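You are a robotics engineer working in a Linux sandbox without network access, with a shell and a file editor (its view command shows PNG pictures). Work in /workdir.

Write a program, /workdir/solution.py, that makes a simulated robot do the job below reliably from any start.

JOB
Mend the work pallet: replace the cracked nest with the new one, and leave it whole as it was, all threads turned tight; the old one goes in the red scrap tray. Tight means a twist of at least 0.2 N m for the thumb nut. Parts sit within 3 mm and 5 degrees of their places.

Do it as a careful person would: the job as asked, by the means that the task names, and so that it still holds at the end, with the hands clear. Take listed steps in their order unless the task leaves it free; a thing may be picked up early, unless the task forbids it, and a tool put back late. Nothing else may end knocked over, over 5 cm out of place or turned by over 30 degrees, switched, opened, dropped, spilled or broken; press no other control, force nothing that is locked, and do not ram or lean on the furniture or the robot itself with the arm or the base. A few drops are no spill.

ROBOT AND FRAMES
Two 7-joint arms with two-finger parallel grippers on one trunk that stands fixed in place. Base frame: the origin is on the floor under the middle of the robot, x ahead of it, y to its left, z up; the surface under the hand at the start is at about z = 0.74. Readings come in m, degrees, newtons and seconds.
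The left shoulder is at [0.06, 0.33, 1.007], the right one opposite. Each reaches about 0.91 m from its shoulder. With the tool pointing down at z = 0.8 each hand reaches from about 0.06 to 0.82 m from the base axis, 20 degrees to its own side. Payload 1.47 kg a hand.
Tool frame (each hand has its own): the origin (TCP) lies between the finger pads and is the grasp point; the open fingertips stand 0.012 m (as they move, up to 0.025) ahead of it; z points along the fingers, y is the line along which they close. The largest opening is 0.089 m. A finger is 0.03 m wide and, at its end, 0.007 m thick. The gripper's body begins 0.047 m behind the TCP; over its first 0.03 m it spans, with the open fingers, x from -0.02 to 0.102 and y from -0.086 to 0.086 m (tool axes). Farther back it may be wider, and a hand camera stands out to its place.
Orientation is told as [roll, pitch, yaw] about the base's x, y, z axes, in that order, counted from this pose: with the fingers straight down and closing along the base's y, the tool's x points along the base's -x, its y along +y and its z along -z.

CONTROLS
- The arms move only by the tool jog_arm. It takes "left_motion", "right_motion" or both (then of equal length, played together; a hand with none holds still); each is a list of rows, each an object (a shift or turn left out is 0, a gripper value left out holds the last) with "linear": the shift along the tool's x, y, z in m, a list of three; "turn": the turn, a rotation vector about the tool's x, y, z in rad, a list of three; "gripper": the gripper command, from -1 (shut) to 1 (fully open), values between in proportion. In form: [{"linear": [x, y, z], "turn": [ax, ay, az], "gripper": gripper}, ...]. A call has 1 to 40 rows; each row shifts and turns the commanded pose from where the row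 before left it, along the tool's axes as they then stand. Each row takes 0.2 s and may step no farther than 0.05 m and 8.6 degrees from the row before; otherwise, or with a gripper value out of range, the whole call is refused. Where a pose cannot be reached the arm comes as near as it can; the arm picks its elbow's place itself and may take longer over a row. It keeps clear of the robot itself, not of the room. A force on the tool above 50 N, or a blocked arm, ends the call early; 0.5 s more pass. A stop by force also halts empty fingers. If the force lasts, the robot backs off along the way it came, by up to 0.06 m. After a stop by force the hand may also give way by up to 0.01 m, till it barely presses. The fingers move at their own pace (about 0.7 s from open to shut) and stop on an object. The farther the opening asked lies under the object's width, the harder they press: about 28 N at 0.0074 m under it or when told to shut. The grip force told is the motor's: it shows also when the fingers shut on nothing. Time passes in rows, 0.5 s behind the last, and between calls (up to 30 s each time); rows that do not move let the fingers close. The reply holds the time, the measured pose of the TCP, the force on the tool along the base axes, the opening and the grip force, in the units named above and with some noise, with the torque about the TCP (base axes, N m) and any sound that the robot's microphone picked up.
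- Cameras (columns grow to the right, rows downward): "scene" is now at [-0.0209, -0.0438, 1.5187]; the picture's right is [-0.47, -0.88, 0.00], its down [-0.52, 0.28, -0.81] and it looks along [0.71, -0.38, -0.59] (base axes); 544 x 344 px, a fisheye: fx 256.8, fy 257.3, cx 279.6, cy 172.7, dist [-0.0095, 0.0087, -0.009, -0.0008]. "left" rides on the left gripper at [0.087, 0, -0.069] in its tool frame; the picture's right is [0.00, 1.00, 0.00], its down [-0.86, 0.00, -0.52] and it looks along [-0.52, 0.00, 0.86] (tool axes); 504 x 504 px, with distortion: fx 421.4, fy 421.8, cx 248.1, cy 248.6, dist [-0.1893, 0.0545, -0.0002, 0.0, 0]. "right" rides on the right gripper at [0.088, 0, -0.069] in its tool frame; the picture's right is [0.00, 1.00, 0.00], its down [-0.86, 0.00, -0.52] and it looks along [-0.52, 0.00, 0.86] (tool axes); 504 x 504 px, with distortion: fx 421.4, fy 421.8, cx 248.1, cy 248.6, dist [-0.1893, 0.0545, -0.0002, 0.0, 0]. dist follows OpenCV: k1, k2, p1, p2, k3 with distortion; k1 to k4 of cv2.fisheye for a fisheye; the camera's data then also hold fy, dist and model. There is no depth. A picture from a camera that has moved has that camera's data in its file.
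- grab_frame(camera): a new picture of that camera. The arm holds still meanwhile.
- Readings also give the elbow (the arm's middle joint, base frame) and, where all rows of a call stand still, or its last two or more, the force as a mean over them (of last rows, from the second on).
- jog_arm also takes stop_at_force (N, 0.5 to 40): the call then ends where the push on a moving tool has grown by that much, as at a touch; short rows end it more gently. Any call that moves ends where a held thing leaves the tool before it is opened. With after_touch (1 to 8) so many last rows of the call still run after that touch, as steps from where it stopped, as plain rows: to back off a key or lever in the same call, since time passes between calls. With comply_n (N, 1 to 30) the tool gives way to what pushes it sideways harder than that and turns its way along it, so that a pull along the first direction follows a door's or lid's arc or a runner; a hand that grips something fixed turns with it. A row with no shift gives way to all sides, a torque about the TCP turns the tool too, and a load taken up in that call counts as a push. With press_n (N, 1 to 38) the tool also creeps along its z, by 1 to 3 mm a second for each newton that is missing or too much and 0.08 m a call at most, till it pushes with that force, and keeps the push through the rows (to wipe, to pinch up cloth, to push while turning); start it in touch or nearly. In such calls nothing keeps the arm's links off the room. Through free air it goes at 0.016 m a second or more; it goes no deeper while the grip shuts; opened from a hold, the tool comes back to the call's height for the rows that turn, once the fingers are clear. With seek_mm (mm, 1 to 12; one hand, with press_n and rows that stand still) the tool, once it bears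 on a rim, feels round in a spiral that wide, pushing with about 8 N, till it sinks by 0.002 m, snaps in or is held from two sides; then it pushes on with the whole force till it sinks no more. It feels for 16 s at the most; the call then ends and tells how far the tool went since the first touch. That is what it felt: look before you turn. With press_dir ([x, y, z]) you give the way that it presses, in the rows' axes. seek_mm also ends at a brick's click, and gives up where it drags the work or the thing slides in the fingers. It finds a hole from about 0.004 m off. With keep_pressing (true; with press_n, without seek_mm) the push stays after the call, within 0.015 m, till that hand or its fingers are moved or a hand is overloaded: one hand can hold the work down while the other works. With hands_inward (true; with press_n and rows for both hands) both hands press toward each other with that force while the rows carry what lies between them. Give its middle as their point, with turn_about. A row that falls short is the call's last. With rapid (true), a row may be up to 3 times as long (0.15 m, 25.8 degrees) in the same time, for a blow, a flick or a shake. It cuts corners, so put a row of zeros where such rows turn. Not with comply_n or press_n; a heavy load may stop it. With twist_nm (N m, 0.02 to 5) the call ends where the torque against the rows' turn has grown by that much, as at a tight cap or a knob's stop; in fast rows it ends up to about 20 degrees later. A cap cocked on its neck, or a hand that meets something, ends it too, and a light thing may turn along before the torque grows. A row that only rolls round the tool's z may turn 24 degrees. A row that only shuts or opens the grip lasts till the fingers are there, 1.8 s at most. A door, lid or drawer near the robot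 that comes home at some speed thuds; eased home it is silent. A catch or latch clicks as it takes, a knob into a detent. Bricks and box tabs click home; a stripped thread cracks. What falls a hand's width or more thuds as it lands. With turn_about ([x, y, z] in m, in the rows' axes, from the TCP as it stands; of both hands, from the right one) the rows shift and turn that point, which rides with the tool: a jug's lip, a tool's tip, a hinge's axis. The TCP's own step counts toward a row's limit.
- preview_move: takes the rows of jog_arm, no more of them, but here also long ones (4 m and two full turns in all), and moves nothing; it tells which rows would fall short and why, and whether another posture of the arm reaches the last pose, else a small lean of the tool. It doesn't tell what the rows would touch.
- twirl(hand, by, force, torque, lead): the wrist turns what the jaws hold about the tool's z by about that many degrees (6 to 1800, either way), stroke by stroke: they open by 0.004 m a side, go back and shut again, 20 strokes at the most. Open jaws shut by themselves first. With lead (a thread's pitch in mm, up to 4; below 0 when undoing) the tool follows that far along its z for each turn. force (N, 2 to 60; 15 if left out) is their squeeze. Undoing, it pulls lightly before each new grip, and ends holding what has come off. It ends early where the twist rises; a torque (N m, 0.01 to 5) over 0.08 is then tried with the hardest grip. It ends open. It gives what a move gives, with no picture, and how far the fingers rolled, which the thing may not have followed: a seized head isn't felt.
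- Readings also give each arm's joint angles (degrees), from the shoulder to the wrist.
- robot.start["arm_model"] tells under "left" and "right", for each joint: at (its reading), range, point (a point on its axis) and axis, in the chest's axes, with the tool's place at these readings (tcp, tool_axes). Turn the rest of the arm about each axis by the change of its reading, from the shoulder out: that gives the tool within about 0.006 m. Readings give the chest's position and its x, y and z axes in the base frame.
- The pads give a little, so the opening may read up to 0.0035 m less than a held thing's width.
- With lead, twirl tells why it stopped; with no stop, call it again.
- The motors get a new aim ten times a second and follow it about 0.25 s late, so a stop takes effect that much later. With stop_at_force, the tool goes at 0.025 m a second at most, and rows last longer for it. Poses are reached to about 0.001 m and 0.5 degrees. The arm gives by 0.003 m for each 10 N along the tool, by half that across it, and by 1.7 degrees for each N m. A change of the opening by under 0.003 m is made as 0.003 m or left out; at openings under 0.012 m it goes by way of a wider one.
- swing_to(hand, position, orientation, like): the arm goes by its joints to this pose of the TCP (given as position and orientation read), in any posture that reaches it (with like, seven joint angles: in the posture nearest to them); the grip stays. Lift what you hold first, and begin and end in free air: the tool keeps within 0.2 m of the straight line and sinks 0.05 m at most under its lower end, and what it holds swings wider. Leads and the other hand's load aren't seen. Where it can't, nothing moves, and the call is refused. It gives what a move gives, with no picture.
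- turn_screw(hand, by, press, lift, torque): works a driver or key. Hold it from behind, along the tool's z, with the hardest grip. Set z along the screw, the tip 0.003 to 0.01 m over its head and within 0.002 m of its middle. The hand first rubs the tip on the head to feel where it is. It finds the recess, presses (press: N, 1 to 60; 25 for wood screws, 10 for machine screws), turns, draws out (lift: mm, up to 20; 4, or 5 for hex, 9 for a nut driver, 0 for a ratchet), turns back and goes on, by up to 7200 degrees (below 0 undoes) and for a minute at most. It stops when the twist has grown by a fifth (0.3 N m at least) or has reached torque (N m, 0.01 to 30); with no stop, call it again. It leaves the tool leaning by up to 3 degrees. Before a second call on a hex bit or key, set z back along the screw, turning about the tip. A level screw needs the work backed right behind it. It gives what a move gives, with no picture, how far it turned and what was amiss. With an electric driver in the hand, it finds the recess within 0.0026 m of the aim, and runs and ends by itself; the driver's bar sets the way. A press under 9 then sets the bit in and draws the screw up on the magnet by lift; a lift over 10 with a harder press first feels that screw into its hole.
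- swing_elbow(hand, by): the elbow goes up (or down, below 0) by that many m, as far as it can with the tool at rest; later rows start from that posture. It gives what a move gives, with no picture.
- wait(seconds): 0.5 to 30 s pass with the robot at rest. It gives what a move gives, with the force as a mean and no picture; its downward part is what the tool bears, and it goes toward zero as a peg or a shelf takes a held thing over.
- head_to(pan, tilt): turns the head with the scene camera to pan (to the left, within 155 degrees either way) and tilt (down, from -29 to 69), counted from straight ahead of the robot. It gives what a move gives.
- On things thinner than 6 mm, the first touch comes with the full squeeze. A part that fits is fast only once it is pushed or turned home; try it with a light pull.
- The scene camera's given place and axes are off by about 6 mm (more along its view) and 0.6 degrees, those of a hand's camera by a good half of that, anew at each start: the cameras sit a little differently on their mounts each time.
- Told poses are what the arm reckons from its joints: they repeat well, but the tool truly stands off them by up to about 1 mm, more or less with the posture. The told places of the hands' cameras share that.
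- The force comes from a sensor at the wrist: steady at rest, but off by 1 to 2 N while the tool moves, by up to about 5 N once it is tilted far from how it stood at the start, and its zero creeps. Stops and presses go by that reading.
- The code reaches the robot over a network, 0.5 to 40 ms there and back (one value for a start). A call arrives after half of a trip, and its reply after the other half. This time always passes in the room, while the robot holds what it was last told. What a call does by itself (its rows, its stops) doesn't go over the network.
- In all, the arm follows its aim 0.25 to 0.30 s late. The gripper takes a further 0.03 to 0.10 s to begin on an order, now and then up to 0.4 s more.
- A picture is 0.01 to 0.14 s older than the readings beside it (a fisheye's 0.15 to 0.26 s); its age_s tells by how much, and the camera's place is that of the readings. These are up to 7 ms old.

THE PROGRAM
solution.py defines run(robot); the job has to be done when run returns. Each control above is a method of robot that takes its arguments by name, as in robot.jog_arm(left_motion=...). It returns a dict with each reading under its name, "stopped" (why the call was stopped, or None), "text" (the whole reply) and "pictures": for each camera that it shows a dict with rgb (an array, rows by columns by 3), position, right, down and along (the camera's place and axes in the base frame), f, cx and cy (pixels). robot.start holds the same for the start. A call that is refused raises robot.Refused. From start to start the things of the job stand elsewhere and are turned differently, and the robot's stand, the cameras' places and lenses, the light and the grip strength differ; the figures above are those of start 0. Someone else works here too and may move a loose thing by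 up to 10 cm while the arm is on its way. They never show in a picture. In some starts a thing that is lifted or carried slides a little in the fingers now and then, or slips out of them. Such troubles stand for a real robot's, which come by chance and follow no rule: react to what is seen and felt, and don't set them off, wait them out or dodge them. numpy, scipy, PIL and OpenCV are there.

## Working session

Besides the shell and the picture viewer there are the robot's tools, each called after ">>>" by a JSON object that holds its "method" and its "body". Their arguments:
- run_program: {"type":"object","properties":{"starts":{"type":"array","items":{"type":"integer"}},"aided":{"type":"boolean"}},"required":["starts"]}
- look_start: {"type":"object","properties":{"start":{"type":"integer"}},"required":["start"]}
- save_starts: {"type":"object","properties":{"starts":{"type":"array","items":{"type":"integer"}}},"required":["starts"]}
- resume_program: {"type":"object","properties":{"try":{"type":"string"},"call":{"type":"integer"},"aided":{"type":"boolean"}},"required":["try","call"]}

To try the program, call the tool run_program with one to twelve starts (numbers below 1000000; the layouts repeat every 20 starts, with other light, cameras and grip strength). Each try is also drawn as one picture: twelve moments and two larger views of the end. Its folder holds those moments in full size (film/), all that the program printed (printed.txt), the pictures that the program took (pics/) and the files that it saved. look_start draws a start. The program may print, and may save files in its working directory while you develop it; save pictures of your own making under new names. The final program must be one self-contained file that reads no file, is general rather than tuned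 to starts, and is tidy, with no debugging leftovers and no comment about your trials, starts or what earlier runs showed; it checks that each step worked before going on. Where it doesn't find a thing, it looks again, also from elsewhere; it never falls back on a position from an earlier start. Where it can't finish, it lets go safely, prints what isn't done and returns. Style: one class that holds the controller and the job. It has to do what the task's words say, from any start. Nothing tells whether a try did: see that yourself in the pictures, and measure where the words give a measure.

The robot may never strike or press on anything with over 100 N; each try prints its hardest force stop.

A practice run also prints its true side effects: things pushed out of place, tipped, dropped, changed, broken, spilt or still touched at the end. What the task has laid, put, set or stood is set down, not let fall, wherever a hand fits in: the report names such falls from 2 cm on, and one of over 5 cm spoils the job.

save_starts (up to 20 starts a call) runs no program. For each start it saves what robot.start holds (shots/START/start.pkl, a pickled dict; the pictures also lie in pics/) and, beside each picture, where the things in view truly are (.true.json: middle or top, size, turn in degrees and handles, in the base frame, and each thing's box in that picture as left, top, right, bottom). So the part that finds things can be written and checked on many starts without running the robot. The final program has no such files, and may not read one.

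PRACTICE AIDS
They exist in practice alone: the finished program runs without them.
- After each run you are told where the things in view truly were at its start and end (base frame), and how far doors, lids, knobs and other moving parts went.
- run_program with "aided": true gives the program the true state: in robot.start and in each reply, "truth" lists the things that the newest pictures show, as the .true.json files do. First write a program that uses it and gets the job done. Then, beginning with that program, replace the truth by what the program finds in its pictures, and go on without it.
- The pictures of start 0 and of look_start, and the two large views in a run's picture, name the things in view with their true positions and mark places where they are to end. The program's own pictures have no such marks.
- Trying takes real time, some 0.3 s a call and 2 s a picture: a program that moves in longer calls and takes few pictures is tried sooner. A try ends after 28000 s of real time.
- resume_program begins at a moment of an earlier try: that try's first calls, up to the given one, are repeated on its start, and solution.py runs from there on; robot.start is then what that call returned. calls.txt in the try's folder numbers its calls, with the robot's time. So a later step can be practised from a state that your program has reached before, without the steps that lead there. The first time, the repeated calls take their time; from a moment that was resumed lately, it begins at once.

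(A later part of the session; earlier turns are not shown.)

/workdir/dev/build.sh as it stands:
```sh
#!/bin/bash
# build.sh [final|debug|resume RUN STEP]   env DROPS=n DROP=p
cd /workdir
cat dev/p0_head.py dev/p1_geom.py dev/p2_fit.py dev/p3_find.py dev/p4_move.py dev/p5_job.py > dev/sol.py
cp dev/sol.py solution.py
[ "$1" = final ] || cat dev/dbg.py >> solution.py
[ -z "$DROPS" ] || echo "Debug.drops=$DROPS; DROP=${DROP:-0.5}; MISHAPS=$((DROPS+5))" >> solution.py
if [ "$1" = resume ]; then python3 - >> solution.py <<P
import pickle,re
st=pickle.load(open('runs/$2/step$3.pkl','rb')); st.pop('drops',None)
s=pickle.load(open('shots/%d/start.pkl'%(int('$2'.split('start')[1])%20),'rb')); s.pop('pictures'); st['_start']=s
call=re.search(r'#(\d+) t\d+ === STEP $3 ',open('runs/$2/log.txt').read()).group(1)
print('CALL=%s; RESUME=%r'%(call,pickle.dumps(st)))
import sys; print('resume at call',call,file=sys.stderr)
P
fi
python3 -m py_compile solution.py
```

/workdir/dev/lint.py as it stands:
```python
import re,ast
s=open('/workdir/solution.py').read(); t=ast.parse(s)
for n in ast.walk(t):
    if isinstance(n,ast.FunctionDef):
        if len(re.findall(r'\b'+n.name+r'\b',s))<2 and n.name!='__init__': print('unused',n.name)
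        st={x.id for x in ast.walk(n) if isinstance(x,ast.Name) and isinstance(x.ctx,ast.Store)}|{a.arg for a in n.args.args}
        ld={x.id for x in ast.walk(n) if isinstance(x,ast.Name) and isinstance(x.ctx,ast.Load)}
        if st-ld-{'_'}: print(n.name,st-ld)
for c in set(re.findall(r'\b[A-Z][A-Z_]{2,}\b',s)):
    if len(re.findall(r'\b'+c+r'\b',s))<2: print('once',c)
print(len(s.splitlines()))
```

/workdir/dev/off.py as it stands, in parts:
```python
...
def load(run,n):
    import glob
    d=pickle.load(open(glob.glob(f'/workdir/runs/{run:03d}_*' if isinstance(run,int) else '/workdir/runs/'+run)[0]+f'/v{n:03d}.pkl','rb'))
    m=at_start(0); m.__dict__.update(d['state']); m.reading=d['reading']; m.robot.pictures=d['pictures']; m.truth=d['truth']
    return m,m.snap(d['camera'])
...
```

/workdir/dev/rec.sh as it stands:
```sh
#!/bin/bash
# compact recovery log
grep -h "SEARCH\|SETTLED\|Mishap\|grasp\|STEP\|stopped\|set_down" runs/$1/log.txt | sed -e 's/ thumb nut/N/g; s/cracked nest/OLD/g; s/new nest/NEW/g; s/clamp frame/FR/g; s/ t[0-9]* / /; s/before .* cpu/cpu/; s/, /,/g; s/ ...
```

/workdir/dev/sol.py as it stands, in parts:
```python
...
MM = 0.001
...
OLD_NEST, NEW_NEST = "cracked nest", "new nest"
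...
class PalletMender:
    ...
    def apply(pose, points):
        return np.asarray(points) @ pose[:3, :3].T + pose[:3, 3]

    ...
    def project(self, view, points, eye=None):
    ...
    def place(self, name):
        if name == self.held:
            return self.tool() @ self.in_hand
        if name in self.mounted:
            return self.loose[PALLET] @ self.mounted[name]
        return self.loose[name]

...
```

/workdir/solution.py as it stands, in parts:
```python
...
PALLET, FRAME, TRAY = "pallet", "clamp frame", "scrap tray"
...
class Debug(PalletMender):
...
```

```bash
cd /workdir; for s in 123 130; do grep -B5 -A7 "squarely" runs/036_start$s/log.txt | cut -c1-220; echo; done; dev/rec.sh 036_start127 | tail -22; grep -h "SETTLED" runs/036_*/log.txt | grep -o "True.*lean [0-9]*\|False.*lean [0-9]*" | sed 's/\[[^]]*\]//' | sort | uniq -c
```

```text
#296 t514   touch [-0.1  0.3  5.2]
#299 t516 spot pallet True [0.92] [523.7, -69.3, 740.1][0.0, 0.0, 107.0] [([0.524, -0.069], 0.74, -73.0, 0)]
#299 t516 home new nest True [0.87] [0.5, 0.5, 0.9][0.1, 0.4, 0.0] [([0.524, -0.07], 0.76, -73.0, 0)]
#299 t516 === STEP 6 put_on ('clamp frame',) cpu 19.9
#302 t520 spot clamp frame True [0.85] [347.1, 111.5, 740.3][0.0, 0.0, 107.1] [([0.347, 0.111], 0.74, -73.0, 0)]
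Mishap: the fingers did not close squarely on the clamp frame.
#312 t537 spot pallet True [0.99] [523.6, -69.1, 740.1][0.0, 0.0, 107.0] [([0.524, -0.069], 0.74, -73.0, 0)]
#318 t544 SEARCH 'clamp frame' [314, 316, 318] [0.3471, 0.1115, 0.7651] before [] cpu 2.5
#324 t557 SEARCH 'clamp frame' [320, 322, 324] [0.3227, 0.1938, 0.7447] before [0.94, 0.96, 0.22, 0.34, 0.13, 0.17, 0.35, 0.37, 0.37, 0.39, 0.95, 0.96, 0.94, 0.96, 0.94, 0.96, 0.94, 0.96, 0.94, 0.96, 0.35, 0.4] cpu 2.2
#324 t557 SETTLED clamp frame True  [0.98, 0.99, 0.48, 0.49, 0.32, 0.37, 0.26, 0.29, 0.28, 0.3, 0.98, 0.99, 0.98, 0.99, 0.98, 0.99, 0.98, 0.99, 0.98, 0.99, 0.28, 0.36] [323.0, 194.0, 745.0] lean 0 [([0.323, 0.193], 0.74,
#326 t563 spot pallet True [0.94] [523.2, -69.2, 740.1][0.0, 0.0, 107.1] [([0.524, -0.069], 0.74, -73.0, 0)]
#326 t563 home new nest True [0.84] [0.2, 0.7, 0.9][-0.4, 0.4, -0.0] [([0.524, -0.07], 0.76, -73.0, 0)]
#326 t563 === STEP 7 put_on ('clamp frame',) cpu 27.7

#244 t428   jog 11 [5] False [0.5752, -0.0429, 0.7973] 85.4 F [-1.2, 1.0, 3.9] Mz -0.1 w 0.032
#247 t431 spot pallet True [0.84] [575.5, -41.6, 740.8][0.0, 0.0, 85.0] [([0.575, -0.042], 0.74, -95.0, 0)]
#247 t431 home new nest True [0.94] [-0.3, -0.5, 1.2][-0.1, -0.5, -0.0] [([0.575, -0.041], 0.76, 85.0, 0)]
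#247 t431 === STEP 6 put_on ('clamp frame',) cpu 7.8
#250 t434 spot clamp frame True [0.74, 0.73, 0.55, 0.3] [476.3, 123.3, 740.8][0.0, 0.0, 84.9] [([0.475, 0.123], 0.74, -95.0, 0)]
Mishap: the fingers did not close squarely on the clamp frame.
#260 t450 spot pallet True [0.96] [575.6, -41.9, 740.8][0.0, 0.0, 85.0] [([0.575, -0.042], 0.74, -95.0, 0)]
#266 t457 SEARCH 'clamp frame' [262, 264, 266] [0.4763, 0.1233, 0.7658] before [] cpu 2.4
#272 t469 SEARCH 'clamp frame' [268, 270, 272] [0.5406, 0.1188, 0.746] before [0.87, 0.94, 0.36, 0.36, 0.37, 0.31, 0.26, 0.3, 0.3, 0.34, 0.87, 0.94, 0.87, 0.94, 0.87, 0.94, 0.87, 0.94, 0.31, 0.32, 0.2, 0.26] cpu 2.4
#272 t469 SETTLED clamp frame True  [0.74, 0.95, 0.67, 0.61, 0.0, 0.0, 0.0, 0.0, 0.74, 0.96, 0.74, 0.95, 0.74, 0.96, 0.74, 0.96, 0.74, 0.96, 0.74, 0.96, 0.0, 0.0] [540.0, 119.0, 746.0] lean 1 [([0.539, 0.119], 0.74, -95.
#274 t476 spot pallet True [0.93] [575.5, -41.5, 740.8][0.0, 0.0, 85.0] [([0.575, -0.042], 0.74, -95.0, 0)]
#274 t476 home new nest True [0.95] [0.2, 0.3, 1.5][-0.7, -0.0, -0.0] [([0.575, -0.041], 0.76, 85.0, 0)]
#274 t476 === STEP 7 put_on ('clamp frame',) cpu 15.9

#220 SETTLED FR True  [0.88,0.92,0.42,0.53,0.38,0.29,0.31,0.36,0.25,0.27,0.88,0.92,0.88,0.92,0.88,0.92,0.88,0.92,0.88,0.92,0.45,0.45] [367,179,745] lean 0 [([0.366,0.178]
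#220 === STEP 4 scrap ('OLD',) cpu 12.4
#255   set_down True [-83.   1.   0.] [28.5,8.9,-20.5,142.7,8,28.9,-95.5]
#260 === STEP 5 put_on ('NEW',) cpu 15.0
#281 === STEP 6 put_on ('FR',) cpu 15.8
Mishap: the FR was dropped.
#305 SEARCH 'FR' [301,303,305] [0.3687,0.0176,0.7651] cpu 2.4
#311 SEARCH 'FR' [307,309,311] [0.3836,0.0601,0.7454] cpu 2.3
#311 SETTLED FR True  [0.89,0.9,0.24,0.19,0.35,0.35,0.23,0.27,0,0,0.89,0.91,0.89,0.9,0.88,0.9,0.89,0.9,0.89,0.9,0.45,0.45] [384,60,745] lean 0 [([0.382,0.059],0.74,-72,0)
#313 === STEP 7 put_on ('FR',) cpu 23.4
#313   grasp [-72.   0.   0.] 0.0096 crowd 34 strain 14 [-0,-21.3,26][180,0,-0]
#316   grasp [-72.   0.   0.] 0.0096 crowd 34 strain 6 [0,-21.3,26][180,0,-0]
Mishap: the FR is held by its edge and needs a new grip.
#327   set_down True [-84.   0.   0.] [71.9,30.9,-8.6,110.8,6.9,38.6,-37.1]
#342 SEARCH 'FR' [338,340,342] [0.2816,0.1549,0.7651] cpu 2.3
#342 SETTLED FR True  [0.92,0.99,0.48,0.52,0.26,0.31,0.27,0.33,0.32,0.42,0.92,0.99,0.92,0.99,0.92,0.99,0.92,0.99,0.92,0.99,0.31,0.38] [282,157,745] lean 0 [([0.28,0.156],
#344 === STEP 8 put_on ('FR',) cpu 27.6
#363 === STEP 9 screw_on ('firstN',) cpu 28.2
  #453 jog_arm stopped in row 17 (right hand): the torque grew by the amount asked
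#499 === STEP 10 screw_on ('secondN',) cpu 30.4
  #569 jog_arm stopped in row 3 (right hand): the torque grew by the amount asked
#597 === STEP 11 inspect () cpu 31.7
      1 False   [317.0, 225.0, 763.0] lean 14
      1 False   [318.0, 224.0, 763.0] lean 14
      1 False   [342.0, -88.0, 775.0] lean 26
      1 False   [342.0, -93.0, 774.0] lean 24
      1 False   [348.0, -27.0, 779.0] lean 31
      1 False   [387.0, -135.0, 774.0] lean 24
      1 False   [390.0, 34.0, 760.0] lean 12
      1 False   [412.0, 196.0, 759.0] lean 27
      1 False   [430.0, -107.0, 762.0] lean 15
      1 False   [446.0, 218.0, 771.0] lean 25
      1 False   [448.0, -50.0, 785.0] lean 36
      1 False   [452.0, 220.0, 771.0] lean 27
      1 False   [479.0, 7.0, 795.0] lean 3
      1 False   [480.0, 6.0, 794.0] lean 3
      1 False   [491.0, -52.0, 785.0] lean 36
      1 False   [493.0, -52.0, 785.0] lean 36
      1 False   [569.0, 20.0, 779.0] lean 29
      1 True   [282.0, 157.0, 745.0] lean 0
      1 True   [288.0, 208.0, 744.0] lean 0
      1 True   [291.0, -216.0, 745.0] lean 0
      1 True   [321.0, -229.0, 745.0] lean 0
      1 True   [323.0, 194.0, 745.0] lean 0
      1 True   [331.0, -196.0, 746.0] lean 0
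      1 True   [334.0, -150.0, 745.0] lean 0
      1 True   [347.0, 111.0, 745.0] lean 0
      1 True   [367.0, 179.0, 745.0] lean 0
      1 True   [384.0, 60.0, 745.0] lean 0
      1 True   [386.0, 178.0, 745.0] lean 0
      1 True   [388.0, -149.0, 745.0] lean 0
      1 True   [392.0, 412.0, 745.0] lean 0
      1 True   [395.0, 399.0, 746.0] lean 0
      1 True   [436.0, 328.0, 745.0] lean 0
      1 True   [476.0, 123.0, 746.0] lean 0
      1 True   [540.0, 119.0, 746.0] lean 1
      1 True mounted  [439.0, 119.0, 770.0] lean 0
      1 True mounted  [576.0, -42.0, 772.0] lean 1
```

View /workdir/runs/036_start130/film.png

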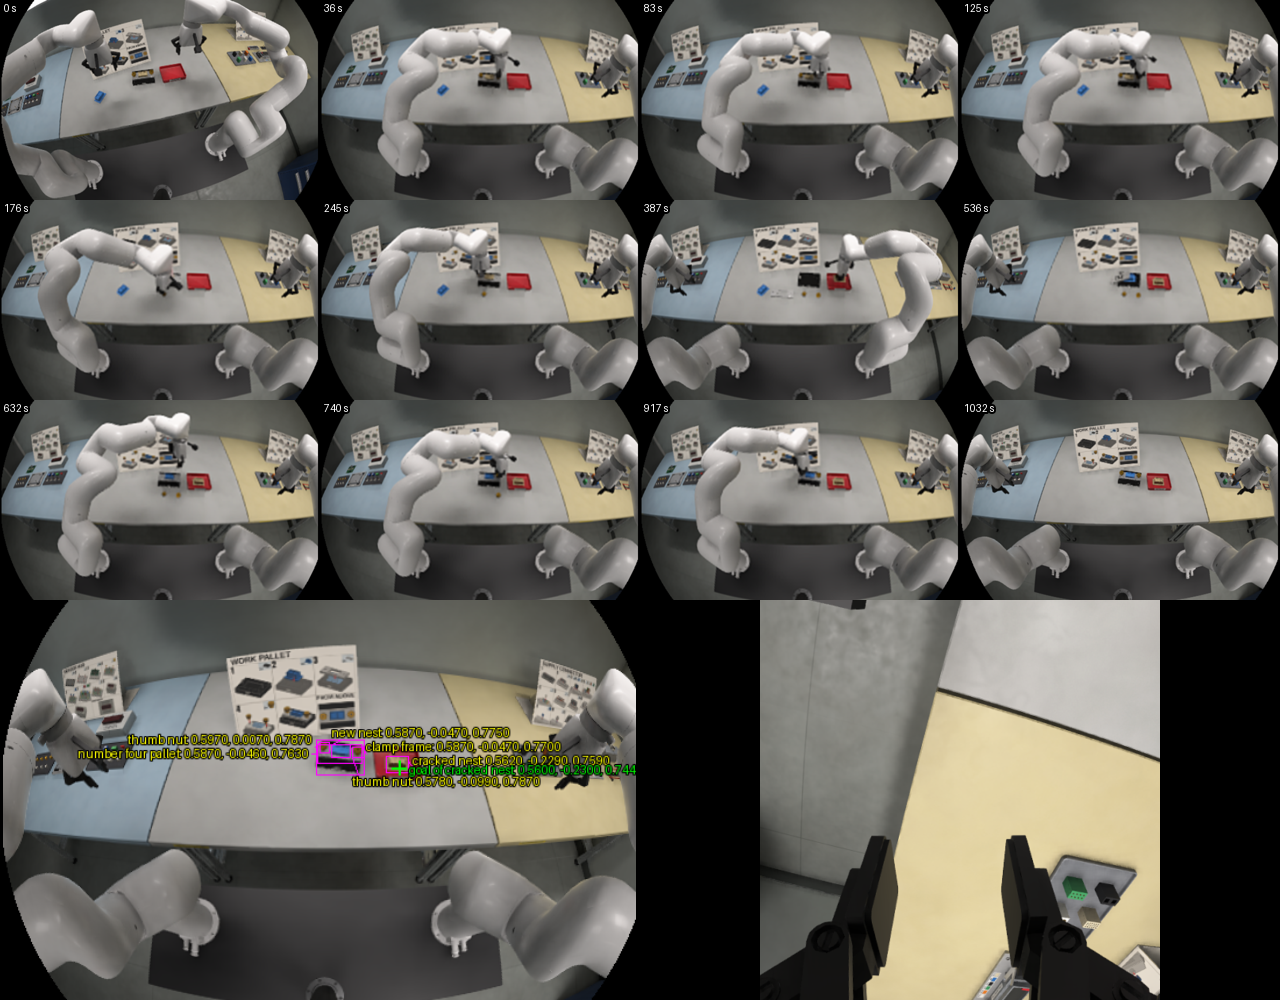

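```bash
cd /workdir; grep -n "spot new nest\|home new nest" runs/036_start130/log.txt runs/036_start122/log.txt | cut -c1-120; python3 - <<'E'
import sys; sys.path.insert(0,'/workdir/dev')
from off import *
import re
ims=[]
for run in ('036_start130','036_start122','036_start125'):
    log=open(f'runs/{run}/log.txt').read()
    ns=[int(re.findall(r'#(\d+) t\d+ spot new nest',log)[-1]),int(re.findall(r'#(\d+) t\d+ home new nest',log)[-1])]
    row=[]
    for n in ns:
        m,v=load(run,n); P=m.place(NEW_NEST)
        x,y=np.meshgrid(np.arange(-50,50,0.2),np.arange(30,-30,-0.2))
        px=m.project(v,m.apply(P,np.c_[x.ravel(),y.ravel(),np.full(x.size,31)]*MM)).reshape(*x.shape,2).astype(np.float32)
        row.append(cv2.remap(v['rgb'][...,::-1].copy(),px[...,0],px[...,1],cv2.INTER_CUBIC))
    ims.append(np.hstack(row))
cv2.imwrite('/tmp/a.png',np.vstack(ims))
E
```

```text
runs/036_start130/log.txt:56:#230 t407 spot new nest True [0.13, 0.97, 0.97, 0.97, 0.97] [499.5, 247.9, 740.8][0.0, 0.0,
runs/036_start130/log.txt:57:#233 t409 spot new nest True [0.97] [499.8, 247.9, 740.8][0.0, 0.0, 143.5] [([0.498, 0.248]
runs/036_start130/log.txt:65:#247 t431 home new nest True [0.94] [-0.3, -0.5, 1.2][-0.1, -0.5, -0.0] [([0.575, -0.041], 
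runs/036_start130/log.txt:74:#274 t476 home new nest True [0.95] [0.2, 0.3, 1.5][-0.7, -0.0, -0.0] [([0.575, -0.041], 0.
runs/036_start130/log.txt:95:#345 t595 home new nest True [0.94] [-0.1, 0.3, 1.6][-0.8, 0.0, -0.0] [([0.575, -0.042], 0.
runs/036_start130/log.txt:183:#606 t1025 home new nest True [0.96] [-0.3, 0.1, 0.0][-1.0, -0.2, 0.3] [([0.587, -0.047], 
runs/036_start122/log.txt:59:#236 t438 spot new nest True [0.96] [316.6, 355.5, 740.0][0.0, 0.0, 125.5] [([0.317, 0.356]
runs/036_start122/log.txt:74:#267 t486 spot new nest True [0.97] [316.6, 355.5, 740.0][0.0, 0.0, 125.3] [([0.317, 0.356]
runs/036_start122/log.txt:80:#280 t504 home new nest True [0.97] [-0.5, 0.2, 0.6][-0.1, -0.2, -0.4] [([0.453, 0.112], 0.
runs/036_start122/log.txt:148:#489 t872 home new nest True [0.98] [-0.1, 0.2, 0.3][-0.3, 0.1, -0.1] [([0.452, 0.109], 0.
```

View /tmp/a.png

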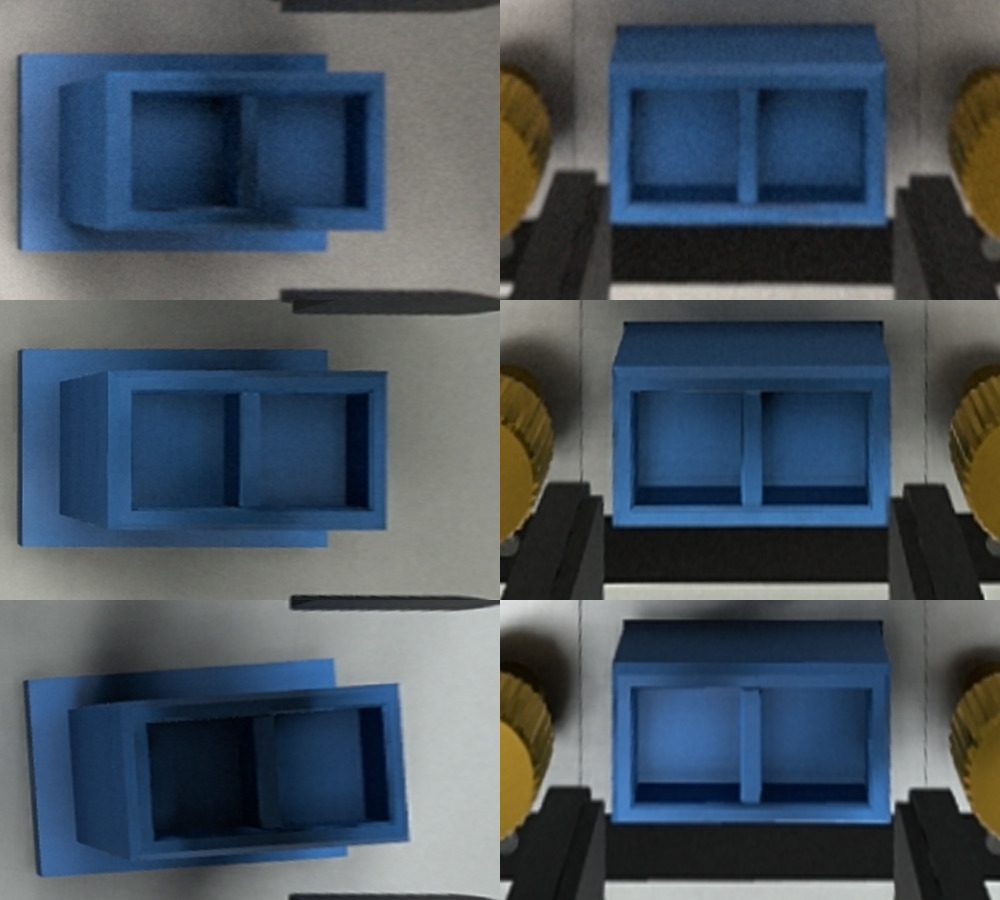

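```bash
cd /workdir; dev/build.sh final; python3 dev/lint.py; wc -l solution.py; awk 'length>110' solution.py | wc -l; grep -n -i "truth\|pickle\|open(\|debug\|imwrite\|trial\|start [0-9]" solution.py; tail -4 solution.py; cp solution.py dev/final_037.py
```

```text
once BORDER_CONSTANT
once INTER_LINEAR
once BORDER_REPLICATE
once TCP
1621
1621 solution.py
0


def run(robot):
    PalletMender(robot).run()
```

>>> {"method": "run_program", "body": {"starts": [304,305,306,307,308,309,310,311,312,313,314,315]}}

```text
start 304: the program ran to its end; ended at 900 s after 542 calls; force stops 0; side effects: none; picture: runs/037_start304/film.png
truly, at the start (base frame, m): number four pallet middle [0.442, 0.118, 0.763], turned -136.0 degrees; new nest middle [0.435, 0.286, 0.755], turned -72.0 degrees; clamp frame middle [0.442, 0.118, 0.77], turned -136.0 degrees; thumb nut middle [0.481, 0.155, 0.787], turned -136.0 degrees; thumb nut middle [0.403, 0.08, 0.787], turned -136.0 degrees; cracked nest middle [0.442, 0.118, 0.775], turned -136.0 degrees; red scrap tray top [0.506, -0.058, 0.744], turned 179.0 degrees; red scrap tray middle [0.506, -0.058, 0.755], turned 179.0 degrees; pallet leaflet middle [0.698, 0.163, 0.873], turned -90.0 degrees
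truly, at the end (base frame, m): number four pallet middle [0.444, 0.114, 0.763], turned -142.0 degrees; new nest middle [0.444, 0.114, 0.775], turned -142.0 degrees; clamp frame middle [0.444, 0.114, 0.77], turned -142.0 degrees; thumb nut middle [0.486, 0.147, 0.787], turned -121.0 degrees; thumb nut middle [0.401, 0.08, 0.787], turned 118.0 degrees; cracked nest middle [0.508, -0.059, 0.759], turned -136.0 degrees; red scrap tray top [0.506, -0.058, 0.744], turned 179.0 degrees
Mishap: the new nest slipped out of the fingers.
Mishap: the fingers met something on the way to the new nest.
Mishap: the fingers met something on the way to the new nest.
Mishap: the fingers met something on the way to the new nest.
Mishap: the fingers met something on the way to the new nest.
The first thumb nut is tight at 0.30 N m.
The second thumb nut is tight at 0.32 N m.
The pallet is mended.

start 305: the program ran to its end; ended at 881 s after 494 calls; force stops 0; side effects: none; picture: runs/037_start305/film.png
truly, at the start (base frame, m): number four pallet middle [0.488, 0.022, 0.763], turned -112.0 degrees; new nest middle [0.536, 0.227, 0.755], turned 24.0 degrees; clamp frame middle [0.488, 0.022, 0.77], turned -112.0 degrees; thumb nut middle [0.508, 0.072, 0.787], turned -112.0 degrees; thumb nut middle [0.468, -0.028, 0.787], turned -112.0 degrees; cracked nest middle [0.488, 0.022, 0.775], turned -112.0 degrees; red scrap tray top [0.56, -0.18, 0.744], turned -90.0 degrees; red scrap tray middle [0.56, -0.18, 0.755], turned -90.0 degrees; pallet leaflet middle [0.794, -0.023, 0.873], turned -105.0 degrees
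truly, at the end (base frame, m): number four pallet middle [0.486, 0.015, 0.763], turned -115.0 degrees; new nest middle [0.486, 0.015, 0.775], turned 65.0 degrees; clamp frame middle [0.486, 0.015, 0.77], turned -115.0 degrees; thumb nut middle [0.509, 0.064, 0.787], turned -96.0 degrees; thumb nut middle [0.464, -0.034, 0.787], turned -96.0 degrees; cracked nest middle [0.562, -0.18, 0.759], turned -81.0 degrees; red scrap tray top [0.56, -0.18, 0.744], turned -90.0 degrees
Mishap: the clamp frame slipped out of the fingers.
The first thumb nut is tight at 0.31 N m.
Mishap: the fingers did not close squarely on the second thumb nut.
The second thumb nut is tight at 0.30 N m.
The pallet is mended.

start 306: the program ran to its end; ended at 825 s after 467 calls; force stops 0; side effects: none; picture: runs/037_start306/film.png
truly, at the start (base frame, m): number four pallet middle [0.357, 0.031, 0.763], turned -100.0 degrees; new nest middle [0.508, 0.116, 0.755], turned 143.0 degrees; clamp frame middle [0.357, 0.031, 0.77], turned -100.0 degrees; thumb nut middle [0.367, 0.084, 0.787], turned -100.0 degrees; thumb nut middle [0.348, -0.022, 0.787], turned -100.0 degrees; cracked nest middle [0.357, 0.031, 0.775], turned -100.0 degrees; red scrap tray top [0.46, -0.23, 0.744], turned -90.0 degrees; red scrap tray middle [0.46, -0.23, 0.755], turned -90.0 degrees; pallet leaflet middle [0.714, 0.098, 0.873], turned -95.0 degrees
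truly, at the end (base frame, m): number four pallet middle [0.37, 0.033, 0.763], turned -101.0 degrees; new nest middle [0.37, 0.033, 0.775], turned 79.0 degrees; clamp frame middle [0.37, 0.034, 0.77], turned -101.0 degrees; thumb nut middle [0.38, 0.086, 0.787], turned -177.0 degrees; thumb nut middle [0.359, -0.02, 0.787], turned -139.0 degrees; cracked nest middle [0.462, -0.23, 0.759], turned -70.0 degrees; red scrap tray top [0.46, -0.23, 0.744], turned -90.0 degrees
The first thumb nut is tight at 0.30 N m.
The second thumb nut is tight at 0.31 N m.
The pallet is mended.

start 307: the program ran to its end; ended at 839 s after 472 calls; force stops 0; side effects: none; picture: runs/037_start307/film.png
truly, at the start (base frame, m): number four pallet middle [0.365, -0.091, 0.763], turned -84.0 degrees; new nest middle [0.463, 0.08, 0.755], turned 160.0 degrees; clamp frame middle [0.365, -0.091, 0.77], turned -84.0 degrees; thumb nut middle [0.359, -0.037, 0.787], turned -84.0 degrees; thumb nut middle [0.371, -0.145, 0.787], turned -84.0 degrees; cracked nest middle [0.365, -0.091, 0.775], turned -84.0 degrees; red scrap tray top [0.46, -0.28, 0.744], turned -90.0 degrees; red scrap tray middle [0.46, -0.28, 0.755], turned -90.0 degrees; pallet leaflet middle [0.677, -0.023, 0.873], turned -101.0 degrees
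truly, at the end (base frame, m): number four pallet middle [0.374, -0.078, 0.763], turned -88.0 degrees; new nest middle [0.374, -0.078, 0.775], turned 92.0 degrees; clamp frame middle [0.374, -0.077, 0.77], turned -88.0 degrees; thumb nut middle [0.372, -0.024, 0.787], turned 48.0 degrees; thumb nut middle [0.375, -0.132, 0.787], turned -156.0 degrees; cracked nest middle [0.461, -0.279, 0.759], turned -83.0 degrees; red scrap tray top [0.46, -0.28, 0.744], turned -90.0 degrees; red scrap tray middle [0.46, -0.28, 0.755], turned -90.0 degrees
The first thumb nut is tight at 0.30 N m.
The second thumb nut is tight at 0.28 N m.
The pallet is mended.

start 308: the program ran to its end; ended at 1047 s after 610 calls; force stops 0; side effects: none; picture: runs/037_start308/film.png
truly, at the start (base frame, m): number four pallet middle [0.33, 0.121, 0.763], turned -100.0 degrees; new nest middle [0.443, 0.105, 0.755], turned -100.0 degrees; clamp frame middle [0.33, 0.121, 0.77], turned -100.0 degrees; thumb nut middle [0.339, 0.174, 0.787], turned -100.0 degrees; thumb nut middle [0.321, 0.068, 0.787], turned -100.0 degrees; cracked nest middle [0.33, 0.121, 0.775], turned -100.0 degrees; red scrap tray top [0.421, -0.089, 0.744], turned 180.0 degrees; red scrap tray middle [0.421, -0.089, 0.755], turned 180.0 degrees; pallet leaflet middle [0.687, 0.147, 0.873], turned -95.0 degrees
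truly, at the end (base frame, m): number four pallet middle [0.332, 0.113, 0.763], turned -103.0 degrees; new nest middle [0.332, 0.113, 0.775], turned 77.0 degrees; clamp frame middle [0.332, 0.113, 0.77], turned -103.0 degrees; thumb nut middle [0.345, 0.166, 0.787], turned 26.0 degrees; thumb nut middle [0.32, 0.061, 0.787], turned 39.0 degrees; cracked nest middle [0.423, -0.089, 0.759], turned -129.0 degrees; red scrap tray top [0.421, -0.089, 0.744], turned 180.0 degrees
Mishap: the first thumb nut slipped out of the fingers.
Mishap: the second thumb nut slipped out of the fingers.
Mishap: the new nest slipped out of the fingers.
Mishap: the fingers met something on the way to the new nest.
Mishap: the fingers met something on the way to the new nest.
Mishap: the fingers met something on the way to the new nest.
The first thumb nut is tight at 0.30 N m.
The second thumb nut is tight at 0.30 N m.
The pallet is mended.

start 309: the program ran to its end; ended at 868 s after 500 calls; force stops 0; side effects: none; picture: runs/037_start309/film.png
truly, at the start (base frame, m): number four pallet middle [0.37, -0.023, 0.763], turned -103.0 degrees; new nest middle [0.505, 0.018, 0.755], turned 3.0 degrees; clamp frame middle [0.37, -0.023, 0.77], turned -103.0 degrees; thumb nut middle [0.381, 0.03, 0.787], turned -103.0 degrees; thumb nut middle [0.358, -0.076, 0.787], turned -103.0 degrees; cracked nest middle [0.37, -0.023, 0.775], turned -103.0 degrees; red scrap tray top [0.46, -0.28, 0.744], turned -90.0 degrees; red scrap tray middle [0.46, -0.28, 0.755], turned -90.0 degrees; pallet leaflet middle [0.676, 0.083, 0.873], turned -94.0 degrees
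truly, at the end (base frame, m): number four pallet middle [0.389, -0.021, 0.763], turned -109.0 degrees; new nest middle [0.388, -0.02, 0.775], turned -109.0 degrees; clamp frame middle [0.389, -0.02, 0.77], turned -109.0 degrees; thumb nut middle [0.406, 0.031, 0.787], turned 152.0 degrees; thumb nut middle [0.371, -0.072, 0.787], turned -85.0 degrees; cracked nest middle [0.462, -0.28, 0.759], turned -102.0 degrees; red scrap tray top [0.46, -0.28, 0.744], turned -90.0 degrees; red scrap tray middle [0.46, -0.28, 0.755], turned -90.0 degrees
Mishap: the first thumb nut slipped out of the fingers.
The first thumb nut is tight at 0.31 N m.
The second thumb nut is tight at 0.32 N m.
The pallet is mended.

start 310: the program ran to its end; ended at 923 s after 523 calls; force stops 0; side effects: none; picture: runs/037_start310/film.png
truly, at the start (base frame, m): number four pallet middle [0.572, -0.042, 0.763], turned -95.0 degrees; new nest middle [0.498, 0.248, 0.755], turned 144.0 degrees; clamp frame middle [0.572, -0.042, 0.77], turned -95.0 degrees; thumb nut middle [0.577, 0.012, 0.787], turned -95.0 degrees; thumb nut middle [0.567, -0.096, 0.787], turned -95.0 degrees; cracked nest middle [0.572, -0.042, 0.775], turned -95.0 degrees; red scrap tray top [0.56, -0.23, 0.744], turned -90.0 degrees; red scrap tray middle [0.56, -0.23, 0.755], turned -90.0 degrees; pallet leaflet middle [0.775, 0.103, 0.873], turned -82.0 degrees
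truly, at the end (base frame, m): number four pallet middle [0.584, -0.041, 0.763], turned -87.0 degrees; new nest middle [0.584, -0.041, 0.775], turned 93.0 degrees; clamp frame middle [0.585, -0.04, 0.77], turned -87.0 degrees; thumb nut middle [0.581, 0.013, 0.787], turned -74.0 degrees; thumb nut middle [0.587, -0.095, 0.787], turned -37.0 degrees; cracked nest middle [0.563, -0.229, 0.759], turned -94.0 degrees; red scrap tray top [0.56, -0.23, 0.744], turned -90.0 degrees
Mishap: the first thumb nut slipped out of the fingers.
The first thumb nut is tight at 0.30 N m.
The second thumb nut is tight at 0.33 N m.
The pallet is mended.

start 311: the program ran to its end; ended at 818 s after 463 calls; force stops 0; side effects: none; picture: runs/037_start311/film.png
truly, at the start (base frame, m): number four pallet middle [0.372, -0.024, 0.763], turned -120.0 degrees; new nest middle [0.544, 0.173, 0.755], turned 145.0 degrees; clamp frame middle [0.372, -0.024, 0.77], turned -120.0 degrees; thumb nut middle [0.399, 0.023, 0.787], turned -120.0 degrees; thumb nut middle [0.345, -0.071, 0.787], turned -120.0 degrees; cracked nest middle [0.372, -0.024, 0.775], turned -120.0 degrees; red scrap tray top [0.393, -0.208, 0.744], turned 100.0 degrees; red scrap tray middle [0.393, -0.208, 0.755], turned 100.0 degrees; pallet leaflet middle [0.721, -0.147, 0.873], turned -74.0 degrees
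truly, at the end (base frame, m): number four pallet middle [0.377, -0.033, 0.763], turned -104.0 degrees; new nest middle [0.376, -0.034, 0.775], turned -104.0 degrees; clamp frame middle [0.376, -0.034, 0.77], turned -104.0 degrees; thumb nut middle [0.39, 0.019, 0.787], turned -82.0 degrees; thumb nut middle [0.363, -0.086, 0.787], turned -1.0 degrees; cracked nest middle [0.395, -0.209, 0.759], turned -149.0 degrees; red scrap tray top [0.393, -0.208, 0.744], turned 100.0 degrees
The first thumb nut is tight at 0.30 N m.
The second thumb nut is tight at 0.31 N m.
The pallet is mended.

start 312: the program ran to its end; ended at 849 s after 519 calls; force stops 0; side effects: none; picture: runs/037_start312/film.png
truly, at the start (base frame, m): number four pallet middle [0.463, 0.13, 0.763], turned -76.0 degrees; new nest middle [0.44, -0.02, 0.755], turned -58.0 degrees; clamp frame middle [0.463, 0.13, 0.77], turned -76.0 degrees; thumb nut middle [0.45, 0.183, 0.787], turned -76.0 degrees; thumb nut middle [0.475, 0.078, 0.787], turned -76.0 degrees; cracked nest middle [0.463, 0.13, 0.775], turned -76.0 degrees; red scrap tray top [0.499, -0.173, 0.744], turned 85.0 degrees; red scrap tray middle [0.499, -0.173, 0.755], turned 85.0 degrees
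truly, at the end (base frame, m): number four pallet middle [0.463, 0.136, 0.763], turned -82.0 degrees; new nest middle [0.462, 0.136, 0.775], turned -82.0 degrees; clamp frame middle [0.462, 0.136, 0.77], turned -81.0 degrees; thumb nut middle [0.455, 0.19, 0.787], turned -63.0 degrees; thumb nut middle [0.471, 0.083, 0.787], turned -179.0 degrees; cracked nest middle [0.498, -0.173, 0.759], turned -76.0 degrees; red scrap tray top [0.499, -0.173, 0.744], turned 85.0 degrees
The first thumb nut is tight at 0.27 N m.
The second thumb nut is tight at 0.32 N m.
The pallet is mended.

start 313: the program ran to its end; ended at 893 s after 536 calls; force stops 0; side effects: none; picture: runs/037_start313/film.png
truly, at the start (base frame, m): number four pallet middle [0.414, 0.028, 0.763], turned -102.0 degrees; new nest middle [0.434, 0.225, 0.755], turned 109.0 degrees; clamp frame middle [0.414, 0.028, 0.77], turned -102.0 degrees; thumb nut middle [0.425, 0.08, 0.787], turned -102.0 degrees; thumb nut middle [0.402, -0.025, 0.787], turned -102.0 degrees; cracked nest middle [0.414, 0.028, 0.775], turned -102.0 degrees; red scrap tray top [0.51, -0.18, 0.744], turned -90.0 degrees; red scrap tray middle [0.51, -0.18, 0.755], turned -90.0 degrees; pallet leaflet middle [0.721, 0.114, 0.873], turned -101.0 degrees
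truly, at the end (base frame, m): number four pallet middle [0.424, 0.02, 0.763], turned -97.0 degrees; new nest middle [0.424, 0.02, 0.775], turned 83.0 degrees; clamp frame middle [0.425, 0.019, 0.77], turned -97.0 degrees; thumb nut middle [0.431, 0.073, 0.787], turned 161.0 degrees; thumb nut middle [0.418, -0.034, 0.787], turned 102.0 degrees; cracked nest middle [0.513, -0.179, 0.759], turned -71.0 degrees; red scrap tray top [0.51, -0.18, 0.744], turned -90.0 degrees
Mishap: the first thumb nut slipped out of the fingers.
The first thumb nut is tight at 0.29 N m.
The second thumb nut is tight at 0.29 N m.
The pallet is mended.

start 314: the program ran to its end; ended at 911 s after 517 calls; force stops 0; side effects: none; picture: runs/037_start314/film.png
truly, at the start (base frame, m): number four pallet middle [0.358, -0.014, 0.763], turned -68.0 degrees; new nest middle [0.403, 0.157, 0.755], turned 101.0 degrees; clamp frame middle [0.358, -0.014, 0.77], turned -68.0 degrees; thumb nut middle [0.337, 0.036, 0.787], turned -68.0 degrees; thumb nut middle [0.378, -0.064, 0.787], turned -68.0 degrees; cracked nest middle [0.358, -0.014, 0.775], turned -68.0 degrees; red scrap tray top [0.46, -0.28, 0.744], turned -90.0 degrees; red scrap tray middle [0.46, -0.28, 0.755], turned -90.0 degrees; pallet leaflet middle [0.711, -0.057, 0.873], turned -82.0 degrees
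truly, at the end (base frame, m): number four pallet middle [0.357, -0.014, 0.763], turned -70.0 degrees; new nest middle [0.357, -0.014, 0.775], turned 110.0 degrees; clamp frame middle [0.357, -0.014, 0.77], turned -70.0 degrees; thumb nut middle [0.338, 0.037, 0.787], turned 68.0 degrees; thumb nut middle [0.375, -0.064, 0.787], turned -112.0 degrees; cracked nest middle [0.462, -0.281, 0.759], turned -68.0 degrees; red scrap tray top [0.46, -0.28, 0.744], turned -90.0 degrees; red scrap tray middle [0.46, -0.28, 0.755], turned -90.0 degrees
Mishap: the first thumb nut slipped out of the fingers.
The first thumb nut is tight at 0.32 N m.
The second thumb nut is tight at 0.29 N m.
The pallet is mended.

start 315: the program ran to its end; ended at 904 s after 532 calls; force stops 0; side effects: none; picture: runs/037_start315/film.png
truly, at the start (base frame, m): number four pallet middle [0.433, -0.006, 0.763], turned -133.0 degrees; new nest middle [0.349, 0.223, 0.755], turned -100.0 degrees; clamp frame middle [0.433, -0.006, 0.77], turned -133.0 degrees; thumb nut middle [0.469, 0.034, 0.787], turned -133.0 degrees; thumb nut middle [0.396, -0.046, 0.787], turned -133.0 degrees; cracked nest middle [0.433, -0.006, 0.775], turned -133.0 degrees; red scrap tray top [0.46, -0.23, 0.744], turned -90.0 degrees; pallet leaflet middle [0.703, 0.127, 0.873], turned -76.0 degrees; red scrap tray middle [0.46, -0.23, 0.755], turned -90.0 degrees
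truly, at the end (base frame, m): number four pallet middle [0.436, 0.004, 0.763], turned -124.0 degrees; new nest middle [0.436, 0.005, 0.775], turned -124.0 degrees; clamp frame middle [0.436, 0.006, 0.77], turned -123.0 degrees; thumb nut middle [0.466, 0.049, 0.787], turned 136.0 degrees; thumb nut middle [0.407, -0.041, 0.787], turned 170.0 degrees; cracked nest middle [0.46, -0.229, 0.759], turned -71.0 degrees; red scrap tray top [0.46, -0.23, 0.744], turned -90.0 degrees
Mishap: the clamp frame slipped out of the fingers.
Mishap: the clamp frame slipped out of the fingers.
The first thumb nut is tight at 0.31 N m.
The second thumb nut is tight at 0.32 N m.
The pallet is mended.
```

```bash
cd /workdir; for s in 304 308; do grep -n "left the tool" runs/037_start$s/calls.txt | cut -c1-200; done; head -3 runs/037_start304/calls.txt; ls runs/037_start304/pics | grep png | tr '\n' ' '; echo; ls runs/037_start308/pics | grep png | tr '\n' ' '
```

```text
1 3.3 s jog_arm
2 4.7 s swing_to
3 6.8 s jog_arm
000_left.png 000_right.png 000_scene.png 009_scene.png 013_left.png 016_left.png 018_left.png 021_left.png 023_left.png 032_left.png 107_left.png 115_left.png 119_left.png 125_left.png 129_left.png 189_left.png 198_left.png 201_left.png 207_left.png 210_left.png 216_left.png 219_left.png 225_left.png 228_left.png 231_left.png 236_left.png 239_left.png 240_left.png 248_left.png 249_left.png 252_left.png 255_left.png 260_left.png 271_left.png 273_left.png 275_left.png 277_left.png 281_left.png 290_left.png 292_left.png 294_left.png 296_left.png 300_left.png 309_left.png 311_left.png 314_left.png 316_left.png 319_left.png 328_left.png 330_left.png 333_left.png 335_left.png 338_left.png 347_left.png 349_left.png 351_left.png 354_left.png 357_left.png 362_left.png 365_left.png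 370_left.png 373_left.png 379_left.png 382_left.png 387_left.png 390_left.png 395_left.png 398_left.png 404_left.png 407_left.png 446_left.png 461_left.png 491_left.png 494_left.png 499_left.png 502_left.png 507_left.png 510_left.png 549_left.png 567_left.png 590_left.png 592_left.png 594_left.png 
000_left.png 000_right.png 000_scene.png 009_scene.png 013_left.png 016_left.png 018_left.png 020_left.png 023_left.png 031_left.png 105_left.png 114_left.png 125_left.png 127_left.png 130_left.png 132_left.png 134_left.png 137_left.png 146_left.png 149_left.png 156_left.png 159_left.png 221_left.png 230_left.png 240_left.png 243_left.png 245_left.png 247_left.png 249_left.png 251_left.png 253_left.png 255_left.png 257_left.png 260_left.png 262_left.png 264_left.png 266_left.png 268_left.png 271_left.png 276_left.png 280_left.png 290_left.png 292_left.png 294_left.png 298_left.png 303_left.png 306_left.png 312_left.png 314_left.png 317_left.png 323_left.png 326_left.png 327_left.png 334_left.png 335_left.png 338_left.png 344_left.png 354_left.png 356_left.png 358_left.png 360_left.png 364_left.png 373_left.png 375_left.png 377_left.png 379_left.png 382_left.png 392_left.png 394_left.png 396_left.png 398_left.png 401_left.png 411_left.png 413_left.png 415_left.png 417_left.png 420_left.png 425_left.png 428_left.png 435_left.png 438_left.png 443_left.png 446_left.png 451_left.png 454_left.png 459_left.png 463_left.png 468_left.png 471_left.png 508_left.png 526_left.png 553_left.png 556_left.png 561_left.png 564_left.png 570_left.png 573_left.png 610_left.png 628_left.png 660_left.png 662_left.png 664_left.png 
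```

```bash
cd /workdir; python3 - <<'E'
import cv2,numpy as np
def row(s,ns): return np.hstack([cv2.putText(cv2.resize(cv2.imread(f'runs/037_start{s}/pics/{n:03d}_left.png'),(330,330),interpolation=cv2.INTER_AREA),f'{s}:{n}',(4,16),0,0.55,(0,0,255),2) for n in ns])
cv2.imwrite('/tmp/a.png',np.vstack([row(304,(275,281,300,319)),row(304,(338,357,362,370)),row(308,(358,364,382,401)),row(308,(415,420,425,428))]))
E
```

```text
(no output)
```

View /tmp/a.png

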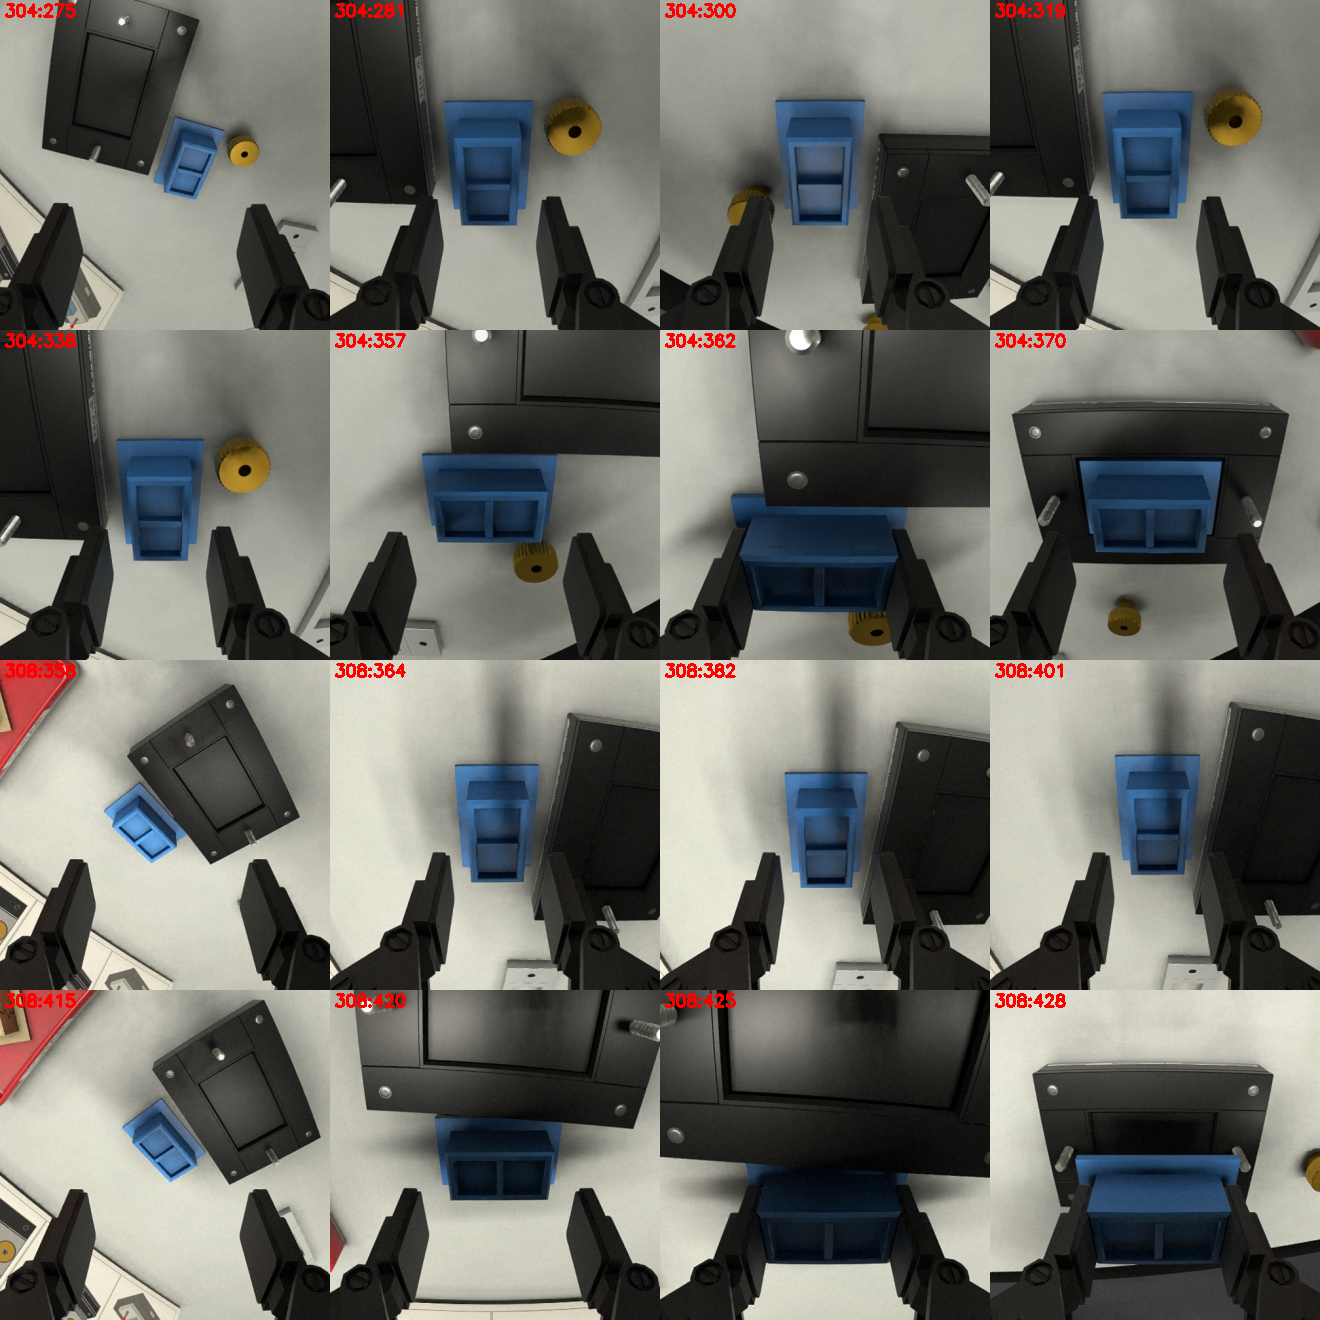

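```bash
cd /workdir; dev/build.sh debug; cat >> solution.py <<'E'
_put=Debug.put_on
def _stop(s,name):
    if name==FRAME: raise SystemExit
    return _put(s,name)
Debug.put_on=_stop
_run=run
def run(robot):
    try: _run(robot)
    except SystemExit: pass
E
cat runs/037_start304/pics/281_left.json | head -c 600
```

```text
{"position": [0.3556, 0.1547, 0.8892], "right": [-0.6957, 0.7183, 0.0012], "down": [0.615, 0.5947, 0.5178], "along": [0.3713, 0.361, -0.8555], "f": 421.4, "cx": 248.1, "cy": 248.6, "fy": 421.8, "dist": [-0.1893, 0.0545, -0.0002, 0.0, 0], "model": "radial", "age_s": 0.089}
```

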